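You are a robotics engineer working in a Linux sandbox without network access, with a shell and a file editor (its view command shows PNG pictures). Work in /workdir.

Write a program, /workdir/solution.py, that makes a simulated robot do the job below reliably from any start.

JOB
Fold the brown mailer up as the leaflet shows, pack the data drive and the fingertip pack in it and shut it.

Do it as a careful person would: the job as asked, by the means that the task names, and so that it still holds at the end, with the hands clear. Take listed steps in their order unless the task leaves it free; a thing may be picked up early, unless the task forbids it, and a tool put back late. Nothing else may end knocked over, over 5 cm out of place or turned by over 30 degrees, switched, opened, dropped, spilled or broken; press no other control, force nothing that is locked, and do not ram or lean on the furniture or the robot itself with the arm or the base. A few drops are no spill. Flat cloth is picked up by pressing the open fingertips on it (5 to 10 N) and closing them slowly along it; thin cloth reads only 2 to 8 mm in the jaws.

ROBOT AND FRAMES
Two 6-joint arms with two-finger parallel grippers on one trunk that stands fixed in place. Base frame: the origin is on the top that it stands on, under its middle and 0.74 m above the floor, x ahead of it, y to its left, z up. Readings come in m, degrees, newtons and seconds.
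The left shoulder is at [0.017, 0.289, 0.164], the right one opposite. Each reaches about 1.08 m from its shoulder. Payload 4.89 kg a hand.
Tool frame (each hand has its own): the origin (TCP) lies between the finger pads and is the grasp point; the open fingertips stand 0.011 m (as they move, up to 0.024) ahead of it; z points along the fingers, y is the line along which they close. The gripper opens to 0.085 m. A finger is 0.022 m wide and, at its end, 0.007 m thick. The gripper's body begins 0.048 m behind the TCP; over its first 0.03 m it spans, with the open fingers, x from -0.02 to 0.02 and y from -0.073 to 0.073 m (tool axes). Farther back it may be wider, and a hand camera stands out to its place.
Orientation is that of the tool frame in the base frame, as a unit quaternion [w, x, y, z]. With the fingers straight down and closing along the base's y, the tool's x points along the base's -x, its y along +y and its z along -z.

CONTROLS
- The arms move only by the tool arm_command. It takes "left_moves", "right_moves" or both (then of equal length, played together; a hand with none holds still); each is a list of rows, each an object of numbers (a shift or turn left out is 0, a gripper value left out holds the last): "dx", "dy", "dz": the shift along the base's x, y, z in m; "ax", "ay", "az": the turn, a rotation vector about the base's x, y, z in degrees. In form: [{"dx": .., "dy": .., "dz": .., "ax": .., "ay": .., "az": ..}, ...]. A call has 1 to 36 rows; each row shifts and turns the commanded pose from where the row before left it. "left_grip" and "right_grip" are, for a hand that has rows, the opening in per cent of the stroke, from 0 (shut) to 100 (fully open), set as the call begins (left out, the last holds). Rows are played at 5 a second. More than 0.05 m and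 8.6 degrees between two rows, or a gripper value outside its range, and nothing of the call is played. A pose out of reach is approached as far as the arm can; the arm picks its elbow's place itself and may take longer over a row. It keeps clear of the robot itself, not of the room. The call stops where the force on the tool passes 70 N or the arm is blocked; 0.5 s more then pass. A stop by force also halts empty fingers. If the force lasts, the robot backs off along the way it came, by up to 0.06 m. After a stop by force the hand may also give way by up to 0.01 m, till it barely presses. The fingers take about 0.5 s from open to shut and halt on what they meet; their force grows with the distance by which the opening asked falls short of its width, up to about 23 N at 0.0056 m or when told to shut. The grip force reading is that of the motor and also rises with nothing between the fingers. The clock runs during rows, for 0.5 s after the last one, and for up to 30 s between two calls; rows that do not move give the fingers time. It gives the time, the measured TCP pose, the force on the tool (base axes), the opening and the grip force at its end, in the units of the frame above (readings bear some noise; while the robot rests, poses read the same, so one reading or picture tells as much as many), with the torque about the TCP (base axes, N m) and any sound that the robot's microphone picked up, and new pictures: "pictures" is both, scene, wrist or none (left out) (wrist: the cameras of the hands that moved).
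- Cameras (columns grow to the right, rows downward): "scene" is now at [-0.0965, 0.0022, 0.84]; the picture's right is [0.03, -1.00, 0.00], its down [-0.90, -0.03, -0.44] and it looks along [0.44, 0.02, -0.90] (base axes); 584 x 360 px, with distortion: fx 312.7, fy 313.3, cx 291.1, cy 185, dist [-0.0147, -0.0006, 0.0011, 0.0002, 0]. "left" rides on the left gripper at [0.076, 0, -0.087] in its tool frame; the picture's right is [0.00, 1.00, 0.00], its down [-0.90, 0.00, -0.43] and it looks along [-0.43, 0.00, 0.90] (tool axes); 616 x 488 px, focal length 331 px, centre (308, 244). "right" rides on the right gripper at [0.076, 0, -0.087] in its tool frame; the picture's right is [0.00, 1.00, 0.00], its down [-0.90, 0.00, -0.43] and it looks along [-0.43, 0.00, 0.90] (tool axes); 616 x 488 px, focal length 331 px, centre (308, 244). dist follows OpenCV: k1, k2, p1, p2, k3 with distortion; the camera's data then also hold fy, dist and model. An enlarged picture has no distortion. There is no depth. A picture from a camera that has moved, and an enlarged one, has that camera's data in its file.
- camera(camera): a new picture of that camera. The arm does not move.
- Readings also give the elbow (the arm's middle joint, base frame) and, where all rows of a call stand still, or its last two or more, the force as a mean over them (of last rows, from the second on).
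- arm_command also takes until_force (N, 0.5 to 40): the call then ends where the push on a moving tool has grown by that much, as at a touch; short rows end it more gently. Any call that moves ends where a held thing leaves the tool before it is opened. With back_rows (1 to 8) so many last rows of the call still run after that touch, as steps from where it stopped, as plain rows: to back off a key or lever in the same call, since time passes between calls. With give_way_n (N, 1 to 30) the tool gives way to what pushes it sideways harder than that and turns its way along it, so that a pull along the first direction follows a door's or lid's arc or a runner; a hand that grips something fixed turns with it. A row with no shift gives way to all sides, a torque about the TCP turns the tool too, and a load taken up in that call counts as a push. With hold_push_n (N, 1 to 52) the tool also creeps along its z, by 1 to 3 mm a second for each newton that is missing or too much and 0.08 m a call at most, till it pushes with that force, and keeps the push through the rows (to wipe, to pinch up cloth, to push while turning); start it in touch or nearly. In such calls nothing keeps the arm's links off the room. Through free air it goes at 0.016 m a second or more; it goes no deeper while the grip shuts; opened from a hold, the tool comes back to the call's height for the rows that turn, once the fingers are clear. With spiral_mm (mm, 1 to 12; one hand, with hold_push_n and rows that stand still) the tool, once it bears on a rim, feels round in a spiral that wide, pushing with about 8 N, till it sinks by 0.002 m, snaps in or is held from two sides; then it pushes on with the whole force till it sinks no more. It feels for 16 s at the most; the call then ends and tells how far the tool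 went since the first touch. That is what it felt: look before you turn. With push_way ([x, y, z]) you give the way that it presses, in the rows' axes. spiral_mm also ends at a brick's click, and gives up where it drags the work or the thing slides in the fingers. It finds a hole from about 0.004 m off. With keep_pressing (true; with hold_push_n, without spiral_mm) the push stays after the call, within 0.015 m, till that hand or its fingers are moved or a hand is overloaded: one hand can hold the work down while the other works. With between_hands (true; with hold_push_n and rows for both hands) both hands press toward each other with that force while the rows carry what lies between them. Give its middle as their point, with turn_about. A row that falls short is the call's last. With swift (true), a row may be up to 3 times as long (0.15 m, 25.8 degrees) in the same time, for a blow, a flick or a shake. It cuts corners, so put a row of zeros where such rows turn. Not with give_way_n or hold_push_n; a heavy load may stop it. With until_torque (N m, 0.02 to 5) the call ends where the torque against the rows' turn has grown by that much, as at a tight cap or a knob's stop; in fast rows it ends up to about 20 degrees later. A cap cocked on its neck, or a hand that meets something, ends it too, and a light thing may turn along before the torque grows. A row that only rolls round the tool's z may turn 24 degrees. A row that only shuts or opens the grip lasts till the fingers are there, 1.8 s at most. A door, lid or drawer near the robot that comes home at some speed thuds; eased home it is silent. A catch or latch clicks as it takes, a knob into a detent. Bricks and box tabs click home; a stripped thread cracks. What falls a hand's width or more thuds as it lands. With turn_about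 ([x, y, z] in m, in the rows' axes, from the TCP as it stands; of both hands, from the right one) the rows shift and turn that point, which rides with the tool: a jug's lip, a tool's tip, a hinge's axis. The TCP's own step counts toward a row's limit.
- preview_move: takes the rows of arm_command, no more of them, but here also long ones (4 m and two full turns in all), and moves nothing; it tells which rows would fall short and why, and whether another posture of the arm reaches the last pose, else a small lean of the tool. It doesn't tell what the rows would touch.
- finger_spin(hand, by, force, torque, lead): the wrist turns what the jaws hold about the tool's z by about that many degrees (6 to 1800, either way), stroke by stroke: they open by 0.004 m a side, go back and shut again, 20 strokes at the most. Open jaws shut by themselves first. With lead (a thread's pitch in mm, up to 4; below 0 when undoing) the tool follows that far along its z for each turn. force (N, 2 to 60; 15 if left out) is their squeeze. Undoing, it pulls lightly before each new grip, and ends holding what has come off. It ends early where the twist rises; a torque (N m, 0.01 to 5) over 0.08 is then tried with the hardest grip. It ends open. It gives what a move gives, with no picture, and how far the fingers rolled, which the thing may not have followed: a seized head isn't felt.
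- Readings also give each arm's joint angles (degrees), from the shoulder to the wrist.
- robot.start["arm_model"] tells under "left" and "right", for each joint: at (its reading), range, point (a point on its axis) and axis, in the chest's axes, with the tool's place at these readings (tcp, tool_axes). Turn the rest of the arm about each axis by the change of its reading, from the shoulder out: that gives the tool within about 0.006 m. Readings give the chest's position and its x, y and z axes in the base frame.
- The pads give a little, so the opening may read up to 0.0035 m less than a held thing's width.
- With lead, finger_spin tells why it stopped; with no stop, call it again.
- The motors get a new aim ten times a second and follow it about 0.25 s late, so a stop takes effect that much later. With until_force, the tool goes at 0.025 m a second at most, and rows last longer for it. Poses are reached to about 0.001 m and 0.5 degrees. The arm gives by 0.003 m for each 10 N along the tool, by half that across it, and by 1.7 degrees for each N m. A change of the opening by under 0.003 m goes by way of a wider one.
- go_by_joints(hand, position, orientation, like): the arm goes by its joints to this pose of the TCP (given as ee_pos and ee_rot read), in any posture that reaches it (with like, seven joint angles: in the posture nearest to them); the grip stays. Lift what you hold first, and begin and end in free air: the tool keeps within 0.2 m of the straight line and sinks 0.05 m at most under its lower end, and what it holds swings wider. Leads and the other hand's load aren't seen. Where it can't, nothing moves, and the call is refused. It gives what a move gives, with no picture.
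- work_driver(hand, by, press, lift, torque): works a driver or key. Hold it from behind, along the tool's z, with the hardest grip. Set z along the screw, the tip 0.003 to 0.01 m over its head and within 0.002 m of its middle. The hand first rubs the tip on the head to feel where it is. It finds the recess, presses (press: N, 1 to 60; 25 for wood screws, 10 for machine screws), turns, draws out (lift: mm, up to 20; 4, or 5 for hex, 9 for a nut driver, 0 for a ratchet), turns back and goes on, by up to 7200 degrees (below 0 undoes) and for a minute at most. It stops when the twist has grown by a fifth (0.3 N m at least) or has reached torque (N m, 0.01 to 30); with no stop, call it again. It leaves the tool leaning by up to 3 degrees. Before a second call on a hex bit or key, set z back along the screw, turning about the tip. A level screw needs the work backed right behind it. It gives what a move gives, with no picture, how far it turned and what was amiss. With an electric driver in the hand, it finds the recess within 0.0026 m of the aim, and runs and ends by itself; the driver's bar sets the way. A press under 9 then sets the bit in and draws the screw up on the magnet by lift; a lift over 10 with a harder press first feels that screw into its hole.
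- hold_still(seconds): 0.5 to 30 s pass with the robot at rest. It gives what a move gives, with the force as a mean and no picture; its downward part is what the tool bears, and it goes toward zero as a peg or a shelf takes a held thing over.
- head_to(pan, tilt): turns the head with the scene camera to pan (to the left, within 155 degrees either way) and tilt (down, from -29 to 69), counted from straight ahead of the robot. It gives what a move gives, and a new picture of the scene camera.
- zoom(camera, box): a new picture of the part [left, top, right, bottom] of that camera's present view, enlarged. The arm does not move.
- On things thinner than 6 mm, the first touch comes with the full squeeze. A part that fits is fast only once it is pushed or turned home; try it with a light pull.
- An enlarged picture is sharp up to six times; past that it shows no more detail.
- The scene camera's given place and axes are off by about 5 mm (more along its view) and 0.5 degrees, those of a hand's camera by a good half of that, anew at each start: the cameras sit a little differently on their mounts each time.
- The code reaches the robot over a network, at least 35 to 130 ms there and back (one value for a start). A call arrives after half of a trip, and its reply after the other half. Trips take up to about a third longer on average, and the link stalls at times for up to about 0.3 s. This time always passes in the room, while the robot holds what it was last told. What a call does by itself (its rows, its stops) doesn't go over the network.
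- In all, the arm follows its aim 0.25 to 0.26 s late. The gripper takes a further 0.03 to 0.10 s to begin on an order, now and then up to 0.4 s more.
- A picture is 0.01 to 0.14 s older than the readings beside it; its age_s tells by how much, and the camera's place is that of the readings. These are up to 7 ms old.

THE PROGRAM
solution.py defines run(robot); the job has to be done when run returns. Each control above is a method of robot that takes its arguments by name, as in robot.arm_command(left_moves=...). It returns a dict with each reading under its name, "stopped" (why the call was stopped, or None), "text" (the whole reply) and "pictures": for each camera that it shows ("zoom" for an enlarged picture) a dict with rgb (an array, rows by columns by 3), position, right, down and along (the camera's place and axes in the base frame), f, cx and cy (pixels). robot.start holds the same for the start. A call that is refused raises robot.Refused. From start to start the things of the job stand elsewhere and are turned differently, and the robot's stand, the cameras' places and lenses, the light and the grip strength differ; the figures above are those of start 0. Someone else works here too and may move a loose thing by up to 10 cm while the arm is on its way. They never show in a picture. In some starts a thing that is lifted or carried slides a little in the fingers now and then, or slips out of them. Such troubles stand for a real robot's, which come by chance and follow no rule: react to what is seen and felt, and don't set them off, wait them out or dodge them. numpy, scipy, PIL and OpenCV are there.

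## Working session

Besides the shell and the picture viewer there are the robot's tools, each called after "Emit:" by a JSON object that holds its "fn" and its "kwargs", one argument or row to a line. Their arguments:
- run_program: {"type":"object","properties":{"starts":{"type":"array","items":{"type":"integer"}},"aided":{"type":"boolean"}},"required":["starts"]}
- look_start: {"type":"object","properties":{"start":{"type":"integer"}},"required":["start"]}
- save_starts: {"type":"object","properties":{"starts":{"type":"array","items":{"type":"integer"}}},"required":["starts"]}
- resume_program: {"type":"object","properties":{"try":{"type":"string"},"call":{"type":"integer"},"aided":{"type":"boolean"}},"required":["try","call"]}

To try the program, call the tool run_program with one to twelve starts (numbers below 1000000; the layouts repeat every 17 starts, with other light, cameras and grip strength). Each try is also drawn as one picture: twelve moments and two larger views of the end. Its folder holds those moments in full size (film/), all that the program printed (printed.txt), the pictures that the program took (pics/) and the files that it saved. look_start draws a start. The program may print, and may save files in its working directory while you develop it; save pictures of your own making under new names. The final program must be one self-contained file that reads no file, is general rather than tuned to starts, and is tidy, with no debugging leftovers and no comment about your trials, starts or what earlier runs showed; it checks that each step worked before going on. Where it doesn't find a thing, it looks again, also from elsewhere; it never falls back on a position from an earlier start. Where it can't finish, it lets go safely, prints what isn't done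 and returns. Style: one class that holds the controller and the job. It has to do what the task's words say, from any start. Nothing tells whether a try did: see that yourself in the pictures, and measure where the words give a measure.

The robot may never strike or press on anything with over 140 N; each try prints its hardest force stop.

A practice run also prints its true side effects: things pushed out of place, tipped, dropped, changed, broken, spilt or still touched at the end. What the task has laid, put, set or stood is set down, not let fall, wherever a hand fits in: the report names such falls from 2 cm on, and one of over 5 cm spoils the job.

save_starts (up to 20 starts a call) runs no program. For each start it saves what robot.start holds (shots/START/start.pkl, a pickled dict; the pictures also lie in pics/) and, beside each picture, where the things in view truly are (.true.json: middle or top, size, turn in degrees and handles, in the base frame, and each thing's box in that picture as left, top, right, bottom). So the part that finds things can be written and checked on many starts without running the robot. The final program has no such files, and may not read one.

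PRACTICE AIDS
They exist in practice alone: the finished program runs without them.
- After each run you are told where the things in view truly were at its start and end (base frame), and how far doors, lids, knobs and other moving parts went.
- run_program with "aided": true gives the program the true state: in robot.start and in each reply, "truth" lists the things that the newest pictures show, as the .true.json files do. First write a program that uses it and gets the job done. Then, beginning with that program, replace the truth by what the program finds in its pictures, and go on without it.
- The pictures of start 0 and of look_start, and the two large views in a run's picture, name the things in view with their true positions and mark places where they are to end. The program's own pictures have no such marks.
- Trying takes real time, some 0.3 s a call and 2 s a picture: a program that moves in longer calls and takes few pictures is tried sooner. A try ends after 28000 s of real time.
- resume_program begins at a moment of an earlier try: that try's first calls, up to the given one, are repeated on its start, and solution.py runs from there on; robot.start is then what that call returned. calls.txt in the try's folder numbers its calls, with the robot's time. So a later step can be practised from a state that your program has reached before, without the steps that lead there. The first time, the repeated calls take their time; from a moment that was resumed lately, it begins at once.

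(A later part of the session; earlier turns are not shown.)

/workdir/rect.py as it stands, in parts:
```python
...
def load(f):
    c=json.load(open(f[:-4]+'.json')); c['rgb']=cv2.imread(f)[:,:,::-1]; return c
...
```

```bash
cd /workdir; cat lib.py
```

```text
import json, numpy as np
from scipy.spatial.transform import Rotation as Rot
np.set_printoptions(precision=1, suppress=True, linewidth=200)
def q2r(q): return Rot.from_quat([q[1],q[2],q[3],q[0]])
DOWN=q2r([0,0,1,0])
def rx(a): return Rot.from_euler('x',a,degrees=True)
def ry(a): return Rot.from_euler('y',a,degrees=True)
def rz(a): return Rot.from_euler('z',a,degrees=True)
A=np.array
class Dev:
    """poses in mm in the box frame"""
    def __init__(s,robot,o=None,yaw=None):
        s.robot=robot; s.card={}; s.skip=(); s.r=robot.start; s.cmd={}; s.gap={}
        for h in ('left','right'): s.sync(h); s.gap[h]=s.r[h+'_finger_gap']*1000
        if 'dry' in type(robot).__dict__: robot.dev=s
        s.T={}; s.upd(s.r)
        if o is not None: s.frame(o,yaw)
        else: s.reframe()
    def frame(s,o,yaw): s.o=A([o[0],o[1],0.]); s.B=rz(yaw); s.yaw=yaw
    def reframe(s):
        if 'dry' in type(s.robot).__dict__ and hasattr(s,'o'): return
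        t=s.T['mailer']; s.frame(t['centre'],(t['yaw']-90))
    def upd(s,r):
        tr=r.get('truth') or []
        if isinstance(tr,dict): tr=tr['things']
        s.seen={}
        for t in tr:
            n=t['name'].replace('brown mailer ','').replace('brown ','')
            s.T[n]=t; s.seen[n]=t
    def show(s,tag=''):
        o=[]
        for n,t in sorted(s.seen.items()):
            sh=''.join(w[0] for w in n.split()).upper() if ' ' in n else n
            if 'now' in t:
                if abs(t['now'])>0.9: o.append(f"{sh}={t['now']:.0f}")
            elif n=='mailer': o.append(f"[box {s.tobox(t['centre'])} yaw {t['yaw']-90-s.yaw:.0f} tilt {t['tilt']}]")
        print('   T',tag,' '.join(o))
    def tobox(s,p): return s.B.inv().apply(A(p)-s.o)*1000
    def sync(s,h): s.cmd[h]=(A(s.r[h+'_ee_pos']),q2r(s.r[h+'_ee_rot']))
    def pose(s,h): p,R=s.cmd[h]; return s.tobox(p),s.B.inv()*R
    def rows(s,h,path):
        p,R=s.cmd[h]; rows=[]
        for (q,Q) in path:
            q=s.o+s.B.apply(A(q,float)/1000); Q=s.B*Q
            d=q-p; a=np.degrees((Q*R.inv()).as_rotvec())
            rows.append(dict(dx=d[0],dy=d[1],dz=d[2],ax=a[0],ay=a[1],az=a[2])); p,R=q,Q
        return rows,(p,R)
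    def line(s,h,p,R=None,step=40,astep=7.5,n=None,start=None):
        p0,R0=start or s.pose(h); R=R0 if R is None else R; p=A(p,float); w=(R*R0.inv()).as_rotvec()
        n=n or int(max(np.linalg.norm(p-p0)/step,np.degrees(np.linalg.norm(w))/astep))+1
        return [(p0+(p-p0)*k/n,Rot.from_rotvec(w*k/n)*R0) for k in range(1,n+1)]
    def play(s,paths,gaps={},pic=None,tag='',rest=0,quiet=False,**k):
        n=max(len(p) for p in paths.values())+rest
        paths={h:list(p)+[p[-1]]*(n-len(p)) for h,p in paths.items()}
        m=max(len(s.line(h,*p[0],45,8.2)) for h,p in paths.items())
        if m>1: paths={h:s.line(h,*p[0],n=m)+p[1:] for h,p in paths.items()}; n+=m-1
        for i in range(0,n,36):
            kw=dict(k); ends={}
            for h,p in paths.items():
                kw[h+'_moves'],ends[h]=s.rows(h,p[i:i+36])
                if h in gaps and i==0: kw[h+'_grip']=min(100,gaps[h]/0.85); s.gap[h]=gaps[h]
            if pic and i+36>=n: kw['pictures']=pic
            s.r=s.robot.arm_command(**kw); s.cmd.update(ends)
            if s.r['stopped'] and 'left the tool' in s.r['stopped']:
                j=i+int(s.r['text'].split('stopped in row ')[1].split()[0])-1; print('   (left the tool)')
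                for h in paths: s.sync(h)
                return s.play({h:p[j:] for h,p in paths.items()},{},pic,tag,0,quiet,**k)
            if s.r['stopped'] or 'out of reach' in s.r['text'] or any(np.linalg.norm(s.cmd[h][0]-s.r[h+'_ee_pos'])>0.025 for h in paths):
                for h in paths: s.sync(h)
                break
        bad='out of reach' in s.r['text'] or (s.r['stopped'] and 'as was asked' not in s.r['stopped'])
        if not quiet or bad or 'click' in s.r['text']: s.log(tag,paths)
        if 'out of reach' in s.r['text']: raise SystemExit
        if pic: s.upd(s.r); s.show()
        return s.r
    def log(s,tag,hands=('left','right')):
        o=f"{s.r['time']:.0f}s {tag}:"
        for h in hands:
            p=s.tobox(s.r[h+'_ee_pos']); e=p-s.pose(h)[0]
            ae=np.degrees((q2r(s.r[h+'_ee_rot'])*s.cmd[h][1].inv()).magnitude())
            o+=f" {h[0].upper()}{p}"+(f" err{e}" if np.abs(e).max()>0.8 else '')+(f" aerr{ae:.1f}" if ae>1 else '')+f" F{s.B.inv().apply(s.r[h+'_force'])} g{s.r[h+'_finger_gap']*1000:.1f}"
        std=('time','left_','right_','chest','head pan','left joints allow','right joints allow')
        ex=[l for l in s.r['text'].split('\n') if l and not l.startswith(std)]
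        print(o,' | '.join(ex).replace('out of reach, approached as far as the arm can','OOR').replace('the force on the tool changed by as much as was asked','TOUCH').replace("; the commanded pose now lies on the row's line, as far along as the tool got",'')[:300])
    def go(s,h,p,R=None,gap=None,step=40,n=None,**k):
        return s.play({h:s.line(h,p,R,step,n=n)},{} if gap is None else {h:gap},**k)
    def grip(s,h,gap,**k): return s.play({h:[s.pose(h)]*3},{h:gap},**k)
    def look(s,cam='scene',tag=''):
        r=s.robot.camera(camera=cam); s.upd(r); s.show(tag); return r
    def zoom(s,cam,box,tag=''):
        r=s.robot.zoom(camera=cam,box=box); s.upd(r); s.show(tag); return r
    def zoombox(s,p=(0,0,30),half=100,tag=''):
        c=s.scam; d=s.o+s.B.apply(A(p)/1000)-c['position']; z=d@c['along']
        x=c['f']*(d@c['right'])/z+c['cx']; y=c['f']*(d@c['down'])/z+c['cy']; hh=half*360/584
        return s.zoom('scene',[int(x-half),int(y-hh),int(x+half),int(y+hh)],tag)
    def head(s,pan,tilt):
        s.r=s.robot.head_to(pan=pan,tilt=tilt); s.scam=s.r['pictures']['scene']; s.upd(s.r)
    def F(s,h,t=1.5):
        s.r=s.robot.hold_still(seconds=t); return s.B.inv().apply(s.r[h+'_force'])
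    def home(s):
        o,y=s.o,s.yaw; s.frame([0,0],0)
        s.play({h:s.line(h,[450,300*k,220],rz(-90*k)*DOWN,n=18) for h,k in (('left',1),('right',-1))},quiet=True); s.frame(o,y)
    def press(s,h,p,R,depth=8,gap=85,z=3,above=40):
        """p: tip xy"""
        L=reach(gap)
        s.go(h,tcp([p[0],p[1],z+above],R,L),R,gap=gap,quiet=True)
        M=R.as_matrix(); low=abs(M[2,0])*11+abs(M[2,1])*(gap/2+7)
        s.go(h,tcp([p[0],p[1],z+low+3],R,L),R,quiet=True)
        s.go(h,tcp([p[0],p[1],z+low-depth],R,L),R,step=3,rest=1,tag='press')
    def up(s,h,dz=60,**k): s.go(h,s.pose(h)[0]+[0,0,8],quiet=True,step=4); s.go(h,s.pose(h)[0]+[0,0,dz-8],quiet=True,**k)
def roll7(h,p,R):
    s=1 if h=='left' else -1; M=R.as_matrix(); t=M[:,2]; d=A(p)-0.242*t-A([0.06,0.42*s,0.164]); Z=A([0,0,1.])
    psi=np.arctan2(d[1],d[0])+s*np.arcsin(min(1,0.134/np.hypot(d[0],d[1])))
    f=A([np.cos(psi),np.sin(psi),0]); n=-s*A([-np.sin(psi),np.cos(psi),0]); dd=t-n*(n@t)
    phi=np.arctan2(-dd@f,-dd[2]); c=f*np.cos(phi)-Z*np.sin(phi)
    return np.degrees(np.arctan2(np.cross(-c,M[:,0])@t,-c@M[:,0]))
def swingpath(d,h,p,R,step=40,n=None):
    p0,R0=d.pose(h); t0,t1=R0.apply([0,0,1]),R.apply([0,0,1]); ax=np.cross(t0,t1); an=np.arctan2(np.linalg.norm(ax),t0@t1); ax=ax/(np.linalg.norm(ax)+1e-9)*an
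    q=lambda p,R:roll7(h,d.o+d.B.apply(A(p)/1000),d.B*R)
    q0,q1=q(p0,R0),q(p,R); n=n or int(max(np.linalg.norm(p-p0)/step,(np.degrees(an)+abs(q1-q0))/6))+2
    while True:
        out=[]
        for f in np.linspace(0,1,n+1)[1:]:
            P=p0+(p-p0)*f; Q=Rot.from_rotvec(ax*f)*R0; out.append((P,Q*rz(q0+(q1-q0)*f-q(P,Q))))
        if max(np.degrees((b[1]*a[1].inv()).magnitude()) for a,b in zip([(p0,R0)]+out,out))<8.2: return out
        n+=2
def swing(d,h,p,R,gap=None,**k): return d.play({h:swingpath(d,h,A(p,float),R)},{} if gap is None else {h:gap},**k)
def reach(gap): return float(np.interp(gap,[0,20,40,60,75,85],[23.8,23.8,22.3,18.9,14.6,11]))
def tcp(tip,R,L=23.8): return A(tip,float)-R.apply([0,0,L])
def cs(a): return np.cos(np.radians(a)),np.sin(np.radians(a))
def lean(f=0,o=0,yaw=90,k=-1):
    """k=+1 left hand, -1 right; f forward lean, o outward lean; yaw 90 camera outward, 180 camera front"""
    return ry(f)*rx(-k*o)*rz(-k*yaw)*DOWN
HAND={1:'left',-1:'right'}
def corners(R,gap=0):
    L=reach(gap); return R.apply([[a*11,b*(gap/2+7),L] for a in(1,-1) for b in (1,-1)])
def ontable(xy,R,z=0,gap=0):
    """tcp so that the tip's middle is over xy and its lowest corner at z"""
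    c=corners(R,gap); m=c.mean(0); return A([xy[0]-m[0],xy[1]-m[1],z-c[:,2].min()])
def axes(t,x):
    t=A(t,float); t/=np.linalg.norm(t); x=A(x,float); x=x-t*(x@t); x/=np.linalg.norm(x)
    return Rot.from_matrix(np.c_[x,np.cross(t,x),t])
def hinge(pose,c,R): return A(c)+R.apply(pose[0]-A(c)),R*pose[1]
def wall(pose,e,th): return hinge(pose,[e*66.5,0,1.5],ry(-e*th))
def span(a,b,step=7.5): return np.linspace(a,b,int(abs(b-a)/step)+2)[1:]
def back(pose,dist): return pose[0]-pose[1].apply([0,0,dist]),pose[1]
def both(d,goals,gaps={},step=40,**kw):
    n=max(len(d.line(h,*g,step)) for h,g in goals.items())
    return d.play({h:d.line(h,*g,n=n) for h,g in goals.items()},gaps,**kw)
def cage(d,sg,X,Y,yaw,E):
    S={1:-sg,-1:sg}; R={k:lean(-10*S[k],-10,90,k) for k in S}
    def P(k,c,z): return ontable([S[k]*(68+7+c),k*(167.2+11+c)],R[k],z)
    def to(c,z,step=40,**kw): both(d,{HAND[k]:(P(k,c,z),R[k]) for k in S},{h:0 for h in HAND.values()},step,**kw)
    to(12,80,quiet=True); to(12,6,quiet=True); to(12,-2,3,rest=1,quiet=True)
    z0={k:d.r[HAND[k]+'_ee_pos'][2]*1000-P(k,0,0)[2] for k in S}
    to(1.5,-0.3,3,rest=1,quiet=True)
    t=d.tobox([X,Y,0]); a=yaw-d.yaw; n=int((np.linalg.norm(t)/8+abs(a)/2.4)/8)+1; z={k:-0.3 for k in S}; o=''
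    for i in range(n):
        def at(k,f):
            p=t*f+rz(a*f).apply(P(k,1.5,z[k])); x=(d.o+d.B.apply(t*f+rz(a*f).apply([S[k]*76,k*180,0]))/1000)[0]
            return p-[0,0,np.clip(((x-E)*1000-20)/4,0,5)],rz(a*f)*R[k]
        d.play({HAND[k]:[at(k,f) for f in np.linspace(i/n,(i+1)/n,9)[1:]] for k in S},quiet=True)
        for k in S:
            if d.r[HAND[k]+'_ee_pos'][0]>E: continue
            m=d.r[HAND[k]+'_ee_pos'][2]*1000-P(k,0,0)[2]; f=d.r[HAND[k]+'_force'][2]
            z[k]=np.clip(z[k]+(max(f-2,0)/2.7 if f>1.5 else -(m+0.3))*0.7,-2.5,1.5); o+=f' {m:.1f}/{f:.0f}'
        o+=' |'
    d.frame([X,Y],yaw)
    to(6,4,quiet=True); to(10,120,quiet=True)
def earpose(e,sg,r=46,v=154):
    c,s=cs(58 if e<0 else 40); return A([e*(66.5+r),sg*v,1.5]),axes([-c*e,-s*sg,0],[s*e,-c*sg,0])
def Rw(sg,lam,mu=0):
    c,s=cs(lam); cm,sm=cs(mu); return axes([-sm,-sg*s*cm,-c*cm],[1,0,0])
def touch(p,n,R,gap=0):
    """tcp so that the tip touches the plane through p with outer normal n, its middle over p"""
    c=corners(R,gap); m=c.mean(0); return A(p)-m+A(n)*(-((c-m)@A(n)).min()),R
def earpush(e,sg,a,th,R,r=42,h=32,off=0):
    # flat coordinates: ear folds up about the line v=sg*105.2
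    c,s=cs(a); p=A([e*(66.5+h),sg*(105.2+r*c),1.5+r*s]); n=A([0,sg*s,-c])
    W=ry(-e*th); p=hinge((p+n*(1.5+off),W),[e*66.5,0,1.5],W)[0]
    return touch(p,W.apply(n),R)
def vfold(sg,u,b,g,a=90,push=0):
    """open fingertips on outer and inner wall"""
    def dr(x): c,s=cs(x); return A([c,s])
    H2=A([108,1.5])+63.3*dr(a); H3=H2+6.7*dr(a+b/2)
    q0=H2+1.5*dr(a-90); p0=H3+1.5*dr(a+b-90)
    rho=(g-np.linalg.norm(p0-q0))/(2*cs(b/2)[0]) if b<170 else 48
    rho=min(rho,52)
    m=(q0-rho*dr(a)+p0+rho*dr(a+b))/2; R=Rw(sg,180-a-b/2,np.interp(b,[40,130],[0,20]))
    return tcp([u,sg*m[0],m[1]],R,reach(g)-push),R
def carry(d,hands,X,Y,yaw,step=12,**kw):
    t=d.tobox([X,Y,0]); a=yaw-d.yaw; n=int(np.linalg.norm(t)/step+abs(a)/4)+2
    d.play({h:[(t*f+rz(a*f).apply(d.pose(h)[0]),rz(a*f)*d.pose(h)[1]) for f in np.linspace(0,1,n)[1:]] for h in hands},rest=1,tag='carry',**kw)
    d.frame([X,Y],yaw)
def walls(d,sg,X,Y):
    H={-1:HAND[sg],1:HAND[-sg]}
    both(d,{H[e]:(A([e*150,sg*200,180]),axes([0,-0.4*sg,-1],[e,0,0])) for e in H},quiet=True); d.zoombox(); d.reframe()
    G={e:earpose(e,sg) for e in H}
    both(d,{H[e]:wall(back(G[e],70),e,30) for e in H},{h:30 for h in H.values()},quiet=True)
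    both(d,{H[e]:back(G[e],60) for e in H},quiet=True)
    both(d,{H[e]:G[e] for e in H},step=15,rest=1,quiet=True)
    both(d,{H[e]:G[e] for e in H},{h:0 for h in H.values()},rest=2,tag='pinch')
    def fold(e,a,b,**k): d.play({H[e]:[wall(G[e],e,x) for x in span(a,b,6)]},rest=1,quiet=True,**k)
    B,F=H[-1],H[1]
    fold(1,0,135); d.F(F,6); fold(1,135,40)
    fold(-1,0,135); d.F(F,5); fold(-1,135,76)
    carry(d,H.values(),X,Y,-90*sg,quiet=True)
    d.grip(B,50,quiet=True); d.go(B,*back(d.pose(B),70),quiet=True)
    p,R=bwpush(sg,68,12); swing(d,B,p+[-30,sg*150,30],R,gap=0,quiet=True); d.go(B,p,R,quiet=True)
    d.play({B:[bwpush(sg,a) for a in span(68,158,5)]},rest=1,tag='bw'); d.F(F,8); d.zoombox()
    d.play({B:[bwpush(sg,a) for a in span(158,78,5)]},quiet=True); d.go(B,d.pose(B)[0]+[-20,sg*190,60],quiet=True)
    d.card.update(BW=82); d.skip=('base','FW',('E',1,1),('E',1,-1))
    fold(1,40,75); d.grip(F,50,quiet=True); d.go(F,*back(d.pose(F),70),quiet=True); d.zoombox()
def Rear(e,sg,a):
    if e<0: return Rw(sg,np.interp(a,[40,130],[55,15]),np.interp(a,[15,75],[0,27]))
    return Rw(sg,np.interp(a,[0,100],[25,20]),np.interp(a,[90,150],[0,-2]))
def bwpush(sg,th,off=0):
    W=ry(th); p=hinge((A([-66.5-50,sg*40,-off]),W),[-66.5,0,1.5],W)[0]
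    c,s=cs(np.interp(th,[68,135],[58,0])); az=rz(-sg*25)
    return touch(p,W.apply([0,0,-1]),az*axes([s,0,-c],[-1,0,0]))
def ears(d,W,sg,TH):
    for e in (-1,1):
        d.skip=(('E',e,sg),); d.card['E',e,sg]=90; th=TH[e]; a0=-25 if e<0 else -5
        s=earpush(e,sg,a0,th,Rear(e,sg,a0),off=8)
        swing(d,W,s[0]+[0,sg*80,60],s[1],gap=0,quiet=True); d.go(W,*s,quiet=True)
        d.play({W:[earpush(e,sg,a,th,Rear(e,sg,a)) for a in span(a0,153,7)]},rest=1,quiet=True); d.F(W,6)
        d.play({W:[earpush(e,sg,a,th,Rear(e,sg,a)) for a in span(153,65,10)]},quiet=True)
        d.go(W,d.pose(W)[0]+[0,sg*50,50],quiet=True)
    d.zoombox()
def side(d,W,sg):
    d.skip=(('O',sg),('T',sg),('I',sg)); d.card.update({k:90 for k in d.skip})
    def up(a,off=0):
        c,s=cs(a); n=A([0,sg*s,-c]); return touch(A([30,sg*(108+40*c),1.5+40*s])+n*(1.5+off),n,Rw(sg,np.interp(a,[0,60],[100,90])))
    d.go(W,[30,sg*290,60],Rw(sg,70),quiet=True); d.go(W,[30,sg*285,-50],Rw(sg,100),quiet=True)
    d.go(W,*up(0,25),quiet=True)
    d.play({W:[up(a) for a in span(0,90,6)]},rest=1,quiet=True); d.F(W,3)
    p,R=d.pose(W); d.play({W:d.line(W,p+[0,0,15],R,n=2)},{W:50},quiet=True)
    d.go(W,*vfold(sg,15,0,80),gap=80,n=5,rest=1,quiet=True)
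def roll(d,W,sg):
    for g,b0,b1 in ((80,0,90),(55,90,122),(38,122,146),(27,146,160),(18,160,170)):
        d.play({W:[vfold(sg,np.interp(b,[40,130],[15,0]),b,g) for b in span(b0,b1,7)]},{W:g},rest=1,quiet=True)
    R=Rw(sg,0,20); d.go(W,tcp([0,sg*104.3,20],R),R,gap=0,n=4,rest=3,quiet=True)
    d.grip(W,8,rest=2,tag='g8'); d.grip(W,12,quiet=True)
    d.grip(W,40,quiet=True); d.go(W,*back(d.pose(W),90),quiet=True); d.zoombox()
def seat(d,W,sg):
    R=Rw(sg,0,15); d.go(W,ontable([-15,sg*101],R,80),R,gap=0,quiet=True)
    d.go(W,ontable([-15,sg*101],R,57),R,step=3,rest=3,tag='seat'); d.zoombox(); d.up(W,60); d.go(W,d.pose(W)[0]+[30,sg*60,80],quiet=True); d.zoombox()
def nudge(d,W,sg):
    R=lean(0,10,90,sg); P=lambda u,z=0:touch([u,sg*122,145+z],[-1,0,0],R)
    d.skip=(('W',sg),'lid','tuck'); swing(d,W,P(-110,60)[0]+[0,sg*70,0],R,gap=0,quiet=True); d.go(W,*P(-135,40),quiet=True); d.go(W,*P(-130),quiet=True)
    d.go(W,*P(-56),step=12,rest=3,tag='nudge'); d.zoombox(); d.go(W,*P(-95),step=4,quiet=True); d.go(W,P(-95)[0]+[0,sg*80,0],quiet=True); d.zoombox()
def letgo(d,h,dist=80,gap=50): d.grip(h,gap,quiet=True); d.go(h,*back(d.pose(h),dist),quiet=True)
def park(d,h):
    k=1 if h=='left' else -1; swing(d,h,d.tobox([0.42,0.3*k,0.26]),d.B.inv()*rz(-90*k)*DOWN,quiet=True)
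def tuckpose(sg,v=-55,deep=66,tau=0,phi=0):
    """pinch on the tuck flap; camera toward -sg*v"""
    R=axes([0,0,-1],[0,-sg,0]); p=(tcp([-66.5,sg*v,252.3-deep],R),R)
    return hinge(hinge(p,[-66.5,0,195.3],ry(tau)),[-66.5,0,64.7],ry(phi))
def wingpush(sg,a,off=0,r=42,z=145):
    c,s=cs(a); n=A([-c,sg*s,0]); R=lean(np.interp(a,[15,115],[0,34]),np.interp(a,[30,130],[0,15]),90,sg)
    return touch(A([-66.5+r*s,sg*(97.2+r*c),z])+n*(1.5+off),n,R)
def wing(d,sg,top=160):
    W,F=HAND[sg],HAND[-sg]
    G=hinge(tuckpose(sg),[-66.5,0,1.5],ry(-3)); swing(d,F,*back(G,90),gap=80,quiet=True); d.go(F,*G,quiet=True); d.grip(F,0,quiet=True); d.go(F,*tuckpose(sg),tag='tuck')
    d.skip=(('W',sg),)
    s=wingpush(sg,-5,12); swing(d,W,s[0]+[30,sg*20,110],s[1],gap=0,quiet=True); d.go(W,s[0]+[0,0,70],quiet=True); d.go(W,*s,quiet=True)
    d.play({W:[wingpush(sg,a) for a in span(-5,top,8)]},rest=1,tag='wing'); d.F(W,6); d.zoombox((-60,0,130))
    d.play({W:[wingpush(sg,a) for a in span(top,70,12)]},quiet=True); d.go(W,d.pose(W)[0]+[20,sg*20,90],quiet=True)
    d.card['W',sg]=92; d.skip=(); d.zoombox((-60,0,130))
def vlid(sg,phi,tau,g,v=0):
    def dr(x): c,s=cs(x); return A([s,0,c])
    H=A([-66.5,v,64.7])+130.6*dr(phi); a=H+1.5*dr(phi-90); b=H+1.5*dr(phi+tau-90)
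    rho=(g-np.linalg.norm(a-b))/(2*cs(tau/2)[0]); R=axes(dr(phi+tau/2+90),[0,-sg,0])
    return tcp((a-rho*dr(phi)+b+rho*dr(phi+tau))/2,R,reach(g)),R
def holdfw(d,F,sg,a=80):
    def hold(th,up=0): return wall(back((A([66.5+46,-sg*62,1.5]),axes([-1,0,0],[0,-sg,0])),up),1,th)
    d.go(F,d.pose(F)[0]+[0,0,50],quiet=True)
    swing(d,F,*hold(a,80),gap=60,quiet=True); d.go(F,*hold(a),quiet=True); d.grip(F,0,quiet=True)
    d.play({F:[hold(x) for x in span(a,89)]},rest=1,tag='fw'); d.card['FW']=89; d.skip=()
def drx(x): c,s=cs(x); return A([s,0,c])
def tuckpush(sg,phi,tau,mu,g,off=0,rho=32,v=0):
    R=axes(-drx(mu),[0,-sg,0]); n=drx(phi+tau-90); p=A([-67,v,64.7])+130.6*drx(phi)+rho*drx(phi+tau)+n*(1.5+off)
    y=np.sign(R.apply([0,1,0])[0]); c=R.apply([[0,y*(g/2+k),reach(g)] for k in (0,7)]); m=c.mean(0)
    return p-m-n*((c-m)@n).min(),R
def prefold(d,sg):
    F=HAND[-sg]; d.skip=('tuck','lid',('W',1),('W',-1))
    d.grip(F,30,quiet=True); d.go(F,*tuckpose(sg,deep=38),quiet=True); d.grip(F,0,quiet=True)
    d.play({F:[tuckpose(sg,deep=38,phi=min(a,18),tau=max(a-18,a*0.3) if a<26 else a-18) for a in span(0,122,6)]},rest=1,tag='prefold'); d.F(F,4); d.zoombox((0,0,130))
    d.play({F:[tuckpose(sg,deep=38,phi=6+(a-56)/4,tau=a) for a in span(104,56,6)]},quiet=True)
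    letgo(d,F,60,50); d.zoombox((0,0,130)); d.reframe()
def shut(d,sg):
    W,F=HAND[sg],HAND[-sg]; g=42
    def P(phi,off=0): return tuckpush(sg,phi,np.interp(phi,[6,20,35,55,66,73],[56,76,92,110,115,112]),np.interp(phi,[6,33,55],[0,26,32]),g,off)
    d.go(F,P(6,40)[0]+[50,0,30],P(6)[1],gap=g,quiet=True); d.go(F,*P(6,25),quiet=True); d.go(F,*P(6),quiet=True)
    d.play({F:[P(a) for a in span(6,33,2)]},rest=1,tag='33'); d.zoombox((0,0,130))
    RB=lean(-4,14,0,sg); B=touch([-68,sg*25,45],[-1,0,0],RB,85)[0]
    swing(d,W,B+[-15,sg*70,190],RB,gap=85,quiet=True); d.go(W,B+[-12,sg*15,80],quiet=True); d.go(W,B+[-12,0,0],quiet=True); d.go(W,B,step=4,tag='back')
    for a,b in ((33,52),(52,62),(62,68),(68,74)):
        d.play({F:[P(x) for x in span(a,b,1.5)]},rest=1,tag=f'{b}'); d.look('right' if sg>0 else 'left')
        if a==33:
            e=(d.tobox(d.r[W+'_ee_pos'])-B)[0]-(d.tobox(d.r[F+'_ee_pos'])-d.pose(F)[0])[0]-1.5; print('shift',e); d.frame(d.o+d.B.apply([e/1000,0,0]),d.yaw)
    p,R=d.pose(F); y=np.sign(R.apply([0,1,0])[0]); Af=p+R.apply([0,-y*g/2,reach(g)]); print('A',Af)
    g2=70; Q=lambda phi,off=0:(A([-66,0,64.7])+100*drx(phi)+(1.5+off)*drx(phi-90)-R.apply([0,-y*g2/2,reach(g2)]),R)
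    d.go(F,*Q(73),gap=g2,n=3,rest=1,tag='open'); d.look('right' if sg>0 else 'left')
    d.go(W,B+[-12,0,0],quiet=True); d.go(W,B+[-12,sg*40,190],quiet=True); park(d,W)
    d.play({F:[Q(a) for a in span(73,91,1.5)]},rest=1,tag='down'); d.F(F,8); d.zoombox()
    d.up(F,80); d.zoombox(); park(d,F); d.F(F,10); d.zoombox()
```

```bash
cd /workdir; cat exp.py; echo -----; cat exp_full.py; echo -----; cat dry.py; echo -----; cat arm.py; echo -----; cat geo.py; echo ----; cat edge.py; cat rect.py; cat mont.py; nproc; free -g
```

```text
import pickle
def run(robot):
    d=Dev(robot,(0,0),0); data=[]
    def rec(tag,r): d.upd(r); data.append((tag,r['pictures'],r.get('truth'),{h:(d.r[h+'_ee_pos'],d.r[h+'_ee_rot']) for h in('left','right')}))
    K=(('left',1),('right',-1))
    def to(f,**k): 
        g={h:f(s) for h,s in K}; n=max(len(swingpath(d,h,*g[h])) for h in g)
        return d.play({h:swingpath(d,h,*g[h],n=n) for h in g},rest=2,quiet=True,**k)
    to(lambda s:(A([440,300*s,280]),lean(0,0,90,s)))
    rec('B',robot.camera(camera='left')); rec('B',robot.camera(camera='right'))
    rec('S',robot.head_to(pan=0,tilt=66)); rec('Z',robot.zoom(camera='scene',box=[146,110,438,290]))
    to(lambda s:(A([380,150*s,290]),lean(22,0,0,s)))
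    rec('A',robot.camera(camera='left')); rec('A',robot.camera(camera='right')); rec('SA',robot.camera(camera='scene'))
    to(lambda s:(A([420,400*s,260]),lean(20,0,110,s)))
    rec('C',robot.camera(camera='left')); rec('C',robot.camera(camera='right'))
    pickle.dump((data,d.T),open('survey.pkl','wb'))
    for n in ('data drive','fingertip pack'): print(n,d.T.get(n,{}).get('centre'),d.T.get(n,{}).get('yaw'))
    d.head(150,0)
-----
def run(robot):
    d=Dev(robot); d.head(0,63); d.home(); sg=1
    cage(d,sg,0.275,-sg*0.09,-90*sg,0.338); walls(d,sg,0.265,-sg*0.03); d.reframe()
    W=HAND[sg]; F=HAND[-sg]
    holdfw(d,F,sg)
    carry(d,[F],0.255,0,-50*sg,quiet=True); d.zoombox()
    ears(d,W,sg,{1:89,-1:82})
    side(d,W,sg); roll(d,W,sg); d.card['BW']=90; d.skip=()
    park(d,W); carry(d,[F],0.255,0.03,0,quiet=True); letgo(d,F); park(d,F); d.zoombox(); d.reframe()
    sg=-1; W,F=F,W
    holdfw(d,F,sg,88); carry(d,[F],0.255,0,-50*sg,quiet=True); d.zoombox()
    ears(d,W,sg,{1:89,-1:90})
    side(d,W,sg); roll(d,W,sg); d.skip=()
    park(d,W); carry(d,[F],0.275,0,0,quiet=True); letgo(d,F); park(d,F); d.zoombox(); d.reframe()
    wing(d,-1); letgo(d,'left',90); park(d,'left'); wing(d,1)
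    d.head(150,0)
-----
"""kinematic dry run of solution.py: python3 dry.py START"""
import os,sys,pickle,json,runpy,io,contextlib
from arm import *
def q2r(q): return Rot.from_quat([q[1],q[2],q[3],q[0]])
def problems(P):
    out=[];C={}
    for h in P:
        r=ik(h,*P[h])
        if r is None: out.append(f'{h} unreachable'); continue
        q,c=r; C[h]=c
        if q[2]>157: out.append(f'{h} elbow')
        if abs(q[5])>172: out.append(f'{h} q7')
        if not 8<q[4]<168: out.append(f'{h} q6')
        if not -64<q[3]<271: out.append(f'{h} q5')
        o=own(c)
        if o[0]<0.03 and o[2]!='fing' and (o[0]<0.015 or o[2]!='cam'): out.append(f'{h} own {o[1:]}')
        if mast(c)[0]<0.04: out.append(f'{h} mast {mast(c)[1]}')
        f=floor(c)
        if f[0]<0.0: out.append(f'{h} floor {f[1]}')
    if len(C)==2:
        G=('grip','knuck','cam','fing','box')
        for n,a in C['left'].items():
            for m,b in C['right'].items():
                if cd(a,b)<(0.003 if n in G and m in G else 0.025): out.append(f'arms {n}/{m}')
    return out
import geo
def card(d,P):
    out=[]
    if not getattr(d,'card',None): return out
    pa=geo.panels(d.card)
    for h in P:
        r=ik(h,*P[h])
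        if r is None: continue
        pts={n:(d.tobox(np.linspace(c[0],c[1],12)),c[2]*1000) for n,c in r[1].items() if n in('fore','w1','w2','w3','up','el')}
        for part,g in geo.grip_points(d.gap[h]).items():
            if part in('body','box','cam','link'): pts[part]=(d.tobox(P[h][0]+P[h][1].apply(g/1000)),0)
        for n,(w,rad) in pts.items():
            for m,pn in pa.items():
                if m in d.skip: continue
                x=geo.dist(w,pn)-rad
                if x<(15 if rad else 6) and not (n=='link' and d.gap[h]<20 and m in('FW','tuck')): out.append((f'{h} {n}/{m}',x))
    return out
class Fake:
    Refused=Exception
    dry=True
    def __init__(s,i):
        s.start=pickle.load(open(f'shots/{i}/start.pkl','rb')); s.start['truth']=json.load(open(f'shots/{i}/pics/000_scene.true.json'))['things']
        s.P={h:(A(s.start[h+'_ee_pos']),q2r(s.start[h+'_ee_rot'])) for h in('left','right')}; s.n=0; s.bad=0; s.last=[]
    def resume(s,spec):
        import re
        o,yaw,L,R=eval(spec); s.start['truth']=[dict(name='brown mailer',centre=[o[0],o[1],0],yaw=yaw+90,tilt=0)]
        for h,p in(('left',L),('right',R)): s.P[h]=(A(p),q2r([0,0,1,0]))
        t=s.start['truth']; s.start=s.rep(); s.start['truth']=t
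    def rep(s):
        r=dict(s.start); r['text']=''; r['truth']=[]
        for h,(p,R) in s.P.items():
            q=R.as_quat(); r[h+'_ee_pos']=p; r[h+'_ee_rot']=[q[3],*q[:3]]
        return r
    def arm_command(s,**k):
        s.n+=1; seen=[]; near={}
        for i in range(max(len(k.get(h+'_moves',[])) for h in s.P)):
            for h in s.P:
                if h+'_moves' in k:
                    w=k[h+'_moves'][i]; p,R=s.P[h]; d=A([w.get(a,0) for a in('dx','dy','dz')]); a=A([w.get(a,0) for a in('ax','ay','az')])
                    if np.linalg.norm(d)>0.05 or np.linalg.norm(a)>8.6: seen.append('ROW TOO LONG')
                    s.P[h]=(p+d,Rot.from_rotvec(np.radians(a))*R)
            seen+=[x for x in problems(s.P) if x not in seen]
            if i%2==0 and sys._getframe(2).f_code.co_name!='carry':
              for n,x in card(s.dev,s.P): near[n]=min(x,near.get(n,99))
        seen+=[f'{n}:{x:.0f}' for n,x in near.items()]
        seen=[x for x in seen if x not in s.last]; s.last=s.last[-6:]+seen
        if seen:
            import traceback
            ln=[f'{f.name}:{f.lineno}' for f in traceback.extract_stack() if f.filename.endswith('solution.py') and f.name not in('play','go','both','swing','grip')][-2:]
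            print('call',s.n,'line',ln,seen,[(s.P[h][0]*1000).round().astype(int).tolist() for h in s.P],file=sys.stderr); s.bad+=1
        return s.rep()
    def __getattr__(s,n):
        def f(**k): s.n+=1; return s.rep()
        return f
if __name__=='__main__':
    NLIB=len(open('lib.py').readlines())
    for i in sys.argv[1:]:
        f=Fake(int(i)); EDGE[0]=[.44,.445,.438,.335,.439,.389,.386,.394,.38,.446,.388,.338,.43,.396,.389,.433,.379][int(i)%17]
        if 'AT' in os.environ: f.resume(os.environ['AT'])
        with contextlib.redirect_stdout(io.StringIO()): runpy.run_path('solution.py')['run'](f)
        print('start',i,'calls',f.n,'bad',f.bad)
-----
import numpy as np
from scipy.spatial.transform import Rotation as Rot
A=np.array; Z=A([0,0,1.])
def ik(h,p,R):
    """p in m (base), R Rot -> dict of points, q"""
    s=1 if h=='left' else -1
    M=R.as_matrix(); t=M[:,2]; S=A([0.06,0.42*s,0.164]); W3=A(p)-0.242*t
    d=W3-S; r=np.hypot(d[0],d[1])
    if r<0.135: return None
    psi=np.arctan2(d[1],d[0])+s*np.arcsin(0.134/r)
    f=A([np.cos(psi),np.sin(psi),0]); n=-s*A([-np.sin(psi),np.cos(psi),0])
    c6=n@t; q6=np.arccos(np.clip(c6,-1,1)); dd=(t-n*c6)/max(np.sin(q6),1e-6)
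    phi=np.arctan2(-dd@f,-dd[2]); c=f*np.cos(phi)-Z*np.sin(phi)
    W2=W3-0.1*c; W1=W2-0.134*n; e=W1-S; L=np.linalg.norm(e)
    cc=(L*L-0.425**2-0.392**2)/(2*0.425*0.392)
    if abs(cc)>1: return None
    q4=np.arccos(cc); q2=np.arctan2(e@f,e[2])-np.arctan2(0.392*np.sin(q4),0.425+0.392*np.cos(q4))
    a=f*np.sin(q2)+Z*np.cos(q2); E=S+0.425*a; b=(W1-E)/0.392
    x=M[:,0]; q7=np.arctan2(np.cross(-c,x)@t,-c@x)*(-s)
    q=np.degrees([-s*psi,q2,q4,q2+q4-phi,q6,q7])
    P=A(p)
    caps={'base':(S-0.1*Z,S+0.02*Z,0.06),'sh':(S+0.038*n,S+0.158*n,0.06),'up':(S+0.138*n,S+0.138*n+0.4*a,0.05),
      'el':(E+0.027*n,E+0.147*n,0.055),'fore':(E+0.007*n+0.01*b,W1+0.007*n,0.038),
      'w1':(W1-0.013*n,W1+0.127*n,0.04),'w2':(W2-0.01*c,W2+0.11*c,0.04),'w3':(W3-0.02*t,W3+0.06*t,0.04),
      'grip':(W3+0.08*t,P-0.085*t,0.04),'knuck':(P-0.065*t-0.05*M[:,1],P-0.065*t+0.05*M[:,1],0.02),
      'cam':(P+0.08*x-0.095*t,P+0.04*x-0.11*t,0.018),'box':(P-0.045*x-0.09*t,P-0.045*x-0.11*t,0.022),'fing':(P-0.04*t,P+0.012*t,0.012)}
    return q,caps
def segd(p1,q1,p2,q2):
    d1=q1-p1;d2=q2-p2;r=p1-p2;a=d1@d1;e=d2@d2;f=d2@r;c=d1@r;b=d1@d2;den=a*e-b*b
    s=np.clip((b*f-c*e)/den,0,1) if den>1e-12 else 0
    t=(b*s+f)/e
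    if t<0: t=0;s=np.clip(-c/a,0,1)
    elif t>1: t=1;s=np.clip((b-c)/a,0,1)
    return np.linalg.norm(p1+d1*s-p2-d2*t)
def cd(a,b): return segd(a[0],a[1],b[0],b[1])-a[2]-b[2]
def between(c1,c2): return min((cd(a,b),n,m) for n,a in c1.items() for m,b in c2.items())
def own(c): return min((cd(c[n],c[m]),n,m) for n in ('base','sh','up') for m in ('w1','w2','w3','grip','knuck','cam','fing'))
def ownfore(c): return min((cd(c[n],c['fore']),n) for n in ('grip','knuck','cam'))
MAST=(A([0,0,0.]),A([0,0,0.8]),0.0)
def mast(c): return min((cd(a,MAST),n) for n,a in c.items())
EDGE=[0.45]
def floor(c):
    best=(1,'')
    for n,a in c.items():
        if n in('base','fing','knuck'): continue
        for t in np.linspace(0,1,5):
            p=a[0]+(a[1]-a[0])*t
            d=(p[2] if p[0]<EDGE[0] else np.hypot(p[0]-EDGE[0],max(p[2],0)))-a[2]
            best=min(best,(d,n))
    return best
if __name__=='__main__':
    def q2r(q): return Rot.from_quat([q[1],q[2],q[3],q[0]])
    print(ik('right',[0.1506,0.1988,0.2],q2r([0.764,-0.003,-0.645,-0.001]))[0])
    print(ik('left',[0.5482,0.1196,0.2974],q2r([0,0,1,0]))[0])
    print(ik('right',[0.3,0.1698,0.2505],q2r([-0.215,-0.001,0.977,-0.002]))[0])
-----
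import numpy as np, cv2
from lib import *
def panels(a):
    """a: dict of angles FW BW lid tuck E(e,s) O T I W (s) -> name: (R, t, polygon) ; world = R*flat + t"""
    g=lambda k:a.get(k,0); out={}
    def add(n,par,c,R,poly):
        if par is None: out[n]=(Rot.identity(),np.zeros(3),A(poly,float)); return
        Rp,tp,_=out[par]; c=A([c[0],c[1],1.5]); out[n]=(Rp*R,Rp.apply(c-R.apply(c))+tp,A(poly,float))
    rect=lambda u0,u1,v0,v1:[(u0,v0),(u1,v0),(u1,v1),(u0,v1)]
    add('base',None,0,0,rect(-66.5,66.5,-108,108))
    add('FW','base',(66.5,0),ry(-g('FW')),rect(66.5,129,-105.2,105.2))
    add('BW','base',(-66.5,0),ry(g('BW')),rect(-129.7,-66.5,-105.2,105.2))
    add('lid','BW',(-129.7,0),ry(g('lid')),rect(-260.3,-129.7,-97.2,97.2))
    add('tuck','lid',(-260.3,0),ry(g('tuck')),[(-260.3,-91.3),(-260.3,91.3),(-300,91.3),(-312,85),(-317.3,72),(-317.3,-72),(-312,-85),(-300,-91.3)])
    for s in (1,-1):
        for e,w in ((1,'FW'),(-1,'BW')):
            add(('E',e,s),w,(0,s*105.2),rx(s*g(('E',e,s))),[(e*69.5,s*105.2),(e*127.5,s*105.2),(e*125.5,s*142.5),(e*112,s*167.2),(e*69.5,s*167.2)])
        add(('O',s),'base',(0,s*108),rx(s*g(('O',s))),rect(-68,68,s*108,s*171.3))
        add(('T',s),('O',s),(0,s*171.3),rx(s*g(('T',s))),rect(-64,64,s*171.3,s*178))
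        add(('I',s),('T',s),(0,s*178),rx(s*g(('I',s))),[(-63.5,s*178),(63.5,s*178),(61,s*241),(-61,s*241)])
        add(('W',s),'lid',(0,s*97.2),rx(s*g(('W',s))),[(-132.5,s*97.2),(-140,s*120),(-160,s*141),(-188,s*151.3),(-234.5,s*151.3),(-253.5,s*97.2)])
    return out
def box(x,y,z,st=6):
    g=[np.linspace(a,b,max(2,int(abs(b-a)/st)+1)) for a,b in (x,y,z)]
    return np.stack(np.meshgrid(*g),-1).reshape(-1,3)
def grip_points(gap):
    L=reach(gap); h=gap/2; f=gap/85; P={}
    P['tip']=np.vstack([box((-11,11),(s*h,s*(h+7)),(L-37,L)) for s in (1,-1)])
    P['back']=np.vstack([box((-7,7),(s*(h+7),s*(h+13)),(L-37,L-6)) for s in (1,-1)])
    a=A([h+13,L-38]); b=A([h+32-2*f,L-46]); c=A([61+5*f,-63-22*f]); e=A([42,-83]); i=A([12,-60])
    li=[]
    for p,q,w in ((a,b,14),(b,c,14),(c,e,12),(A([h+3,L-38]),i,18)):
        for t in np.linspace(0,1,8):
            y,z=p+(q-p)*t; li+=[(x,s*y,z) for s in (1,-1) for x in (-w,0,w)]
    P['link']=np.vstack([li,box((-18,18),(-18,18),(-60,-48))])
    P['body']=A([(37*np.cos(t),38*np.sin(t),z) for t in np.linspace(0,6.28,20) for z in range(-260,-90,8)])
    P['box']=box((-54,-31),(-20,20),(-120,-81)); P['cam']=np.vstack([box((63,97),(-14,14),(-115,-82)),box((37,63),(-5,5),(-122,-108))])
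    return P
def dist(pts,pan):
    R,t,poly=pan; q=R.inv().apply(pts-t); n=np.abs(q[:,2]-1.5)
    a=poly; b=np.roll(poly,-1,0); d=b-a; w=q[:,None,:2]-a; s=np.clip((w*d).sum(-1)/(d*d).sum(-1),0,1)
    e=np.linalg.norm(w-s[...,None]*d,axis=-1).min(1); cr=d[:,0]*w[...,1]-d[:,1]*w[...,0]
    e[(cr>=0).all(1)|(cr<=0).all(1)]=0
    return np.hypot(e,np.maximum(n-1.5,0)).min()
def chk(name,seq,ok=(),lim=10,table=None):
    """seq: (label,pose,gap,angles)"""
    worst={}
    for lab,(p,R),gap,ang in seq:
        pa=panels(ang)
        for part,pts in grip_points(gap).items():
            w=R.apply(pts)+p
            for n,pn in pa.items():
                if part in('tip','back') and n in ok: continue
                dd=dist(w,pn)
                if dd<worst.get((part,n),(lim,))[0]: worst[part,n]=(dd,lab)
            if table is not None:
                on=table(w)
                if on.any() and w[on,2].min()<worst.get((part,'table'),(lim,))[0]: worst[part,'table']=(w[on,2].min(),lab)
    print(name,' '.join(f'{k[0]}/{k[1]}:{v[0]:.0f}@{v[1]:.0f}' for k,v in worst.items()).replace("'",'').replace(', ',','))
----
from rect import *
E={}
for i in range(17):
    c=load(f'shots/{i}/pics/000_scene.png')
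    r=rect(c,[0,0],0,(0.25,0.55),(-0.4,0.45),1/1000,z=0).astype(float).min(2)
    g=np.percentile(r[:-6]-r[6:],75,axis=1); E[i]=round(0.253+np.argmax(g)/1000,3)
print(E)
import cv2,json,numpy as np
def load(f):
    c=json.load(open(f[:-4]+'.json')); c['rgb']=cv2.imread(f)[:,:,::-1]; return c
def proj(c,P):
    d=P-np.array(c['position']); z=d@np.array(c['along'])
    x=d@np.array(c['right'])/z; y=d@np.array(c['down'])/z
    if c.get('dist') is not None:
        k1,k2,p1,p2,k3=c['dist']; r2=x*x+y*y; k=1+k1*r2+k2*r2**2+k3*r2**3
        x,y=x*k+2*p1*x*y+p2*(r2+2*x*x),y*k+p1*(r2+2*y*y)+2*p2*x*y
    return c['f']*x+c['cx'],c.get('fy',c['f'])*y+c['cy']
def rect(c,o,yaw,ur,vr,res,z=0.003):
    u=np.array([np.cos(yaw),np.sin(yaw),0]); v=np.array([-np.sin(yaw),np.cos(yaw),0])
    U,V=np.meshgrid(np.arange(*ur,res),np.arange(*vr,res),indexing='ij')
    P=np.array([o[0],o[1],z])+U[...,None]*u+V[...,None]*v
    x,y=proj(c,P)
    return cv2.remap(np.ascontiguousarray(c['rgb']),x.astype('f4')-0.5,y.astype('f4')-0.5,cv2.INTER_CUBIC)
import cv2,sys,numpy as np,os
def mont(fs,out,cols=3,w=None):
    ims=[cv2.imread(f) for f in fs]
    w=w or ims[0].shape[1]
    ims=[cv2.resize(i,(w,int(i.shape[0]*w/i.shape[1])),interpolation=cv2.INTER_AREA) for i in ims]
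    h=max(i.shape[0] for i in ims)
    o=[]
    for f,i in zip(fs,ims):
        c=np.zeros((h,w,3),np.uint8); c[:i.shape[0]]=i
        cv2.putText(c,os.path.basename(f)[:-4],(3,14),0,0.5,(0,255,255),1); o.append(c)
    while len(o)%cols: o.append(o[0]*0)
    cv2.imwrite(out,np.vstack([np.hstack(o[r:r+cols]) for r in range(0,len(o),cols)]))
if __name__=='__main__':
    mont(sys.argv[3:],'tmp/a.png',int(sys.argv[1]),int(sys.argv[2]))
2
               total        used        free      shared  buff/cache   available
Mem:               3           0           3           0           0           3
Swap:              0           0           0
```

```bash
cd /workdir; ls runs | tr '\n' ' '; ls runs/034_start17 runs/034_start17/pics; cat runs/033*/calls.txt | tail -5; python -c "
import pickle
d,T=pickle.load(open('runs/034_start17/survey.pkl','rb'))
for t,p,tr,po in d: print(t,{k:(v['rgb'].shape,[x for x in v if x!='rgb']) for k,v in p.items()})
print(T)
"
```

```text
002_start4 003_start4 004_start4 005_start0 006_start0 007_start0 008_start11 009_start10 010_start10 011_start0 012_start9 013_start1 014_start11 015_start11 016_start11 017_start11 018_start11 019_start11 020_start11 021_start11 022_start11 023_start11 024_start11 025_start11 026_start11 027_start11 028_start11 029_start11 030_start11 031_start11 032_start11 033_start11 034_start17 034_start18 034_start19 034_start20 034_start21 034_start22 034_start23 034_start24 034_start25 035_start26 035_start27 035_start28 035_start29 035_start30 035_start31 035_start32 035_start33 runs/034_start17:
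calls.txt
film
film.png
pics
printed.txt
solution.py
survey.pkl

runs/034_start17/pics:
000_left.json
000_left.png
000_right.json
000_right.png
000_scene.json
000_scene.png
003_left.json
003_left.png
004_right.json
004_right.png
005_scene.json
005_scene.png
006_zoom.json
006_zoom.png
009_left.json
009_left.png
010_right.json
010_right.png
011_scene.json
011_scene.png
014_left.json
014_left.png
015_right.json
015_right.png
016_scene.json
016_scene.png
242 523.1 s arm_command
243 523.3 s zoom
244 526.3 s arm_command
245 537.0 s hold_still
246 537.1 s zoom
B {'left': ((488, 616, 3), ['position', 'right', 'down', 'along', 'f', 'cx', 'cy', 'age_s'])}
B {'right': ((488, 616, 3), ['position', 'right', 'down', 'along', 'f', 'cx', 'cy', 'age_s'])}
S {'scene': ((360, 584, 3), ['position', 'right', 'down', 'along', 'f', 'cx', 'cy', 'fy', 'dist', 'model', 'age_s'])}
Z {'zoom': ((359, 584, 3), ['position', 'right', 'down', 'along', 'f', 'cx', 'cy', 'age_s'])}
A {'left': ((488, 616, 3), ['position', 'right', 'down', 'along', 'f', 'cx', 'cy', 'age_s'])}
A {'right': ((488, 616, 3), ['position', 'right', 'down', 'along', 'f', 'cx', 'cy', 'age_s'])}
SA {'scene': ((360, 584, 3), ['position', 'right', 'down', 'along', 'f', 'cx', 'cy', 'fy', 'dist', 'model', 'age_s'])}
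C {'left': ((488, 616, 3), ['position', 'right', 'down', 'along', 'f', 'cx', 'cy', 'age_s'])}
C {'right': ((488, 616, 3), ['position', 'right', 'down', 'along', 'f', 'cx', 'cy', 'age_s'])}
{'mailer': {'name': 'brown mailer', 'centre': [0.309, -0.043, 0.002], 'size': [0.216, 0.133, 0.003], 'yaw': 115.0, 'tilt': 0, 'foot_top_z': [0.0, 0.003]}, 'data drive': {'name': 'data drive', 'centre': [0.298, -0.397, 0.008], 'size': [0.088, 0.052, 0.016], 'yaw': 86.0, 'tilt': 0, 'foot_top_z': [0.0, 0.016]}, 'inside': {'name': 'brown mailer inside', 'top': [0.305, -0.045, 0.003], 'size': [0.172, 0.106], 'yaw': 115.0}, 'fingertip pack': {'name': 'fingertip pack', 'centre': [0.193, 0.295, 0.01], 'size': [0.075, 0.048, 0.02], 'yaw': -58.0, 'tilt': 0, 'foot_top_z': [0.0, 0.02]}, 'front wall': {'name': 'brown mailer front wall', 'centre': [0.397, -0.001, 0.002], 'moves': 'turns', 'axis': [0.43, -0.9, 0.0], 'pivot': [0.369, -0.015, 0.002], 'now': 0.0, 'shut_open': [90.0, 0.0]}, 'right front ear': {'name': 'brown mailer right front ear', 'centre': [0.338, 0.12, 0.002], 'handles': [[0.324, 0.141, 0.002]], 'moves': 'turns', 'axis': [0.9, 0.43, 0.0], 'pivot': [0.353, 0.094, 0.002], 'now': -0.0, 'shut_open': [90.0, 0.0]}, 'left front ear': {'name': 'brown mailer left front ear', 'centre': [0.454, -0.124, 0.002], 'handles': [[0.461, -0.148, 0.002]], 'moves': 'turns', 'axis': [-0.9, -0.43, 0.0], 'pivot': [0.443, -0.096, 0.002], 'now': -0.0, 'shut_open': [90.0, 0.0]}, 'left inner wall': {'name': 'brown mailer left inner wall', 'centre': [0.398, -0.232, 0.002], 'handles': [[0.408, -0.253, 0.002]], 'moves': 'turns', 'axis': [-0.9, -0.43, 0.0], 'pivot': [0.385, -0.204, 0.002], 'now': 0.0, 'shut_open': [90.0, 0.0]}, 'right outer wall': {'name': 'brown mailer right outer wall', 'centre': [0.249, 0.083, 0.002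], 'moves': 'turns', 'axis': [0.9, 0.43, 0.0], 'pivot': [0.262, 0.055, 0.002], 'now': 0.0, 'shut_open': [90.0, 0.0]}, 'right wall top': {'name': 'brown mailer right wall top', 'centre': [0.234, 0.115, 0.002], 'moves': 'turns', 'axis': [0.9, 0.43, 0.0], 'pivot': [0.235, 0.112, 0.002], 'now': 0.0, 'shut_open': [90.0, 0.0]}, 'left wall top': {'name': 'brown mailer left wall top', 'centre': [0.383, -0.201, 0.002], 'moves': 'turns', 'axis': [-0.9, -0.43, 0.0], 'pivot': [0.382, -0.198, 0.002], 'now': 0.0, 'shut_open': [90.0, 0.0]}, 'left outer wall': {'name': 'brown mailer left outer wall', 'centre': [0.368, -0.17, 0.002], 'moves': 'turns', 'axis': [-0.9, -0.43, 0.0], 'pivot': [0.355, -0.141, 0.002], 'now': 0.0, 'shut_open': [90.0, 0.0]}, 'left back ear': {'name': 'brown mailer left back ear', 'centre': [0.279, -0.206, 0.002], 'handles': [[0.293, -0.227, 0.002]], 'moves': 'turns', 'axis': [-0.9, -0.43, 0.0], 'pivot': [0.264, -0.18, 0.002], 'now': 0.0, 'shut_open': [90.0, 0.0]}, 'left lid wing': {'name': 'brown mailer left lid wing', 'centre': [0.183, -0.236, 0.002], 'handles': [[0.18, -0.262, 0.002]], 'moves': 'turns', 'axis': [-0.9, -0.43, 0.0], 'pivot': [0.176, -0.213, 0.002], 'now': 0.0, 'shut_open': [90.0, 0.0]}, 'right inner wall': {'name': 'brown mailer right inner wall', 'centre': [0.219, 0.146, 0.002], 'handles': [[0.209, 0.167, 0.002]], 'moves': 'turns', 'axis': [0.9, 0.43, 0.0], 'pivot': [0.232, 0.118, 0.002], 'now': 0.0, 'shut_open': [90.0, 0.0]}, 'back wall': {'name': 'brown mailer back wall', 'centre': [0.22, -0.085, 0.002], 'moves': 'turns', 'axis': [-0.43, 0.9, 0.0], 'pivot': [0.248, -0.072, 0.002], 'now': -0.0, 'shut_open': [90.0, 0.0]}}
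```

```bash
cd /workdir
python mont.py 3 560 runs/034_start17/pics/005_scene.png runs/034_start17/pics/006_zoom.png runs/034_start17/pics/011_scene.png runs/034_start17/pics/003_left.png runs/034_start17/pics/009_left.png runs/034_start17/pics/014_left.png runs/034_start17/pics/004_right.png runs/034_start17/pics/010_right.png runs/034_start17/pics/015_right.png
```

```text
(no output)
```

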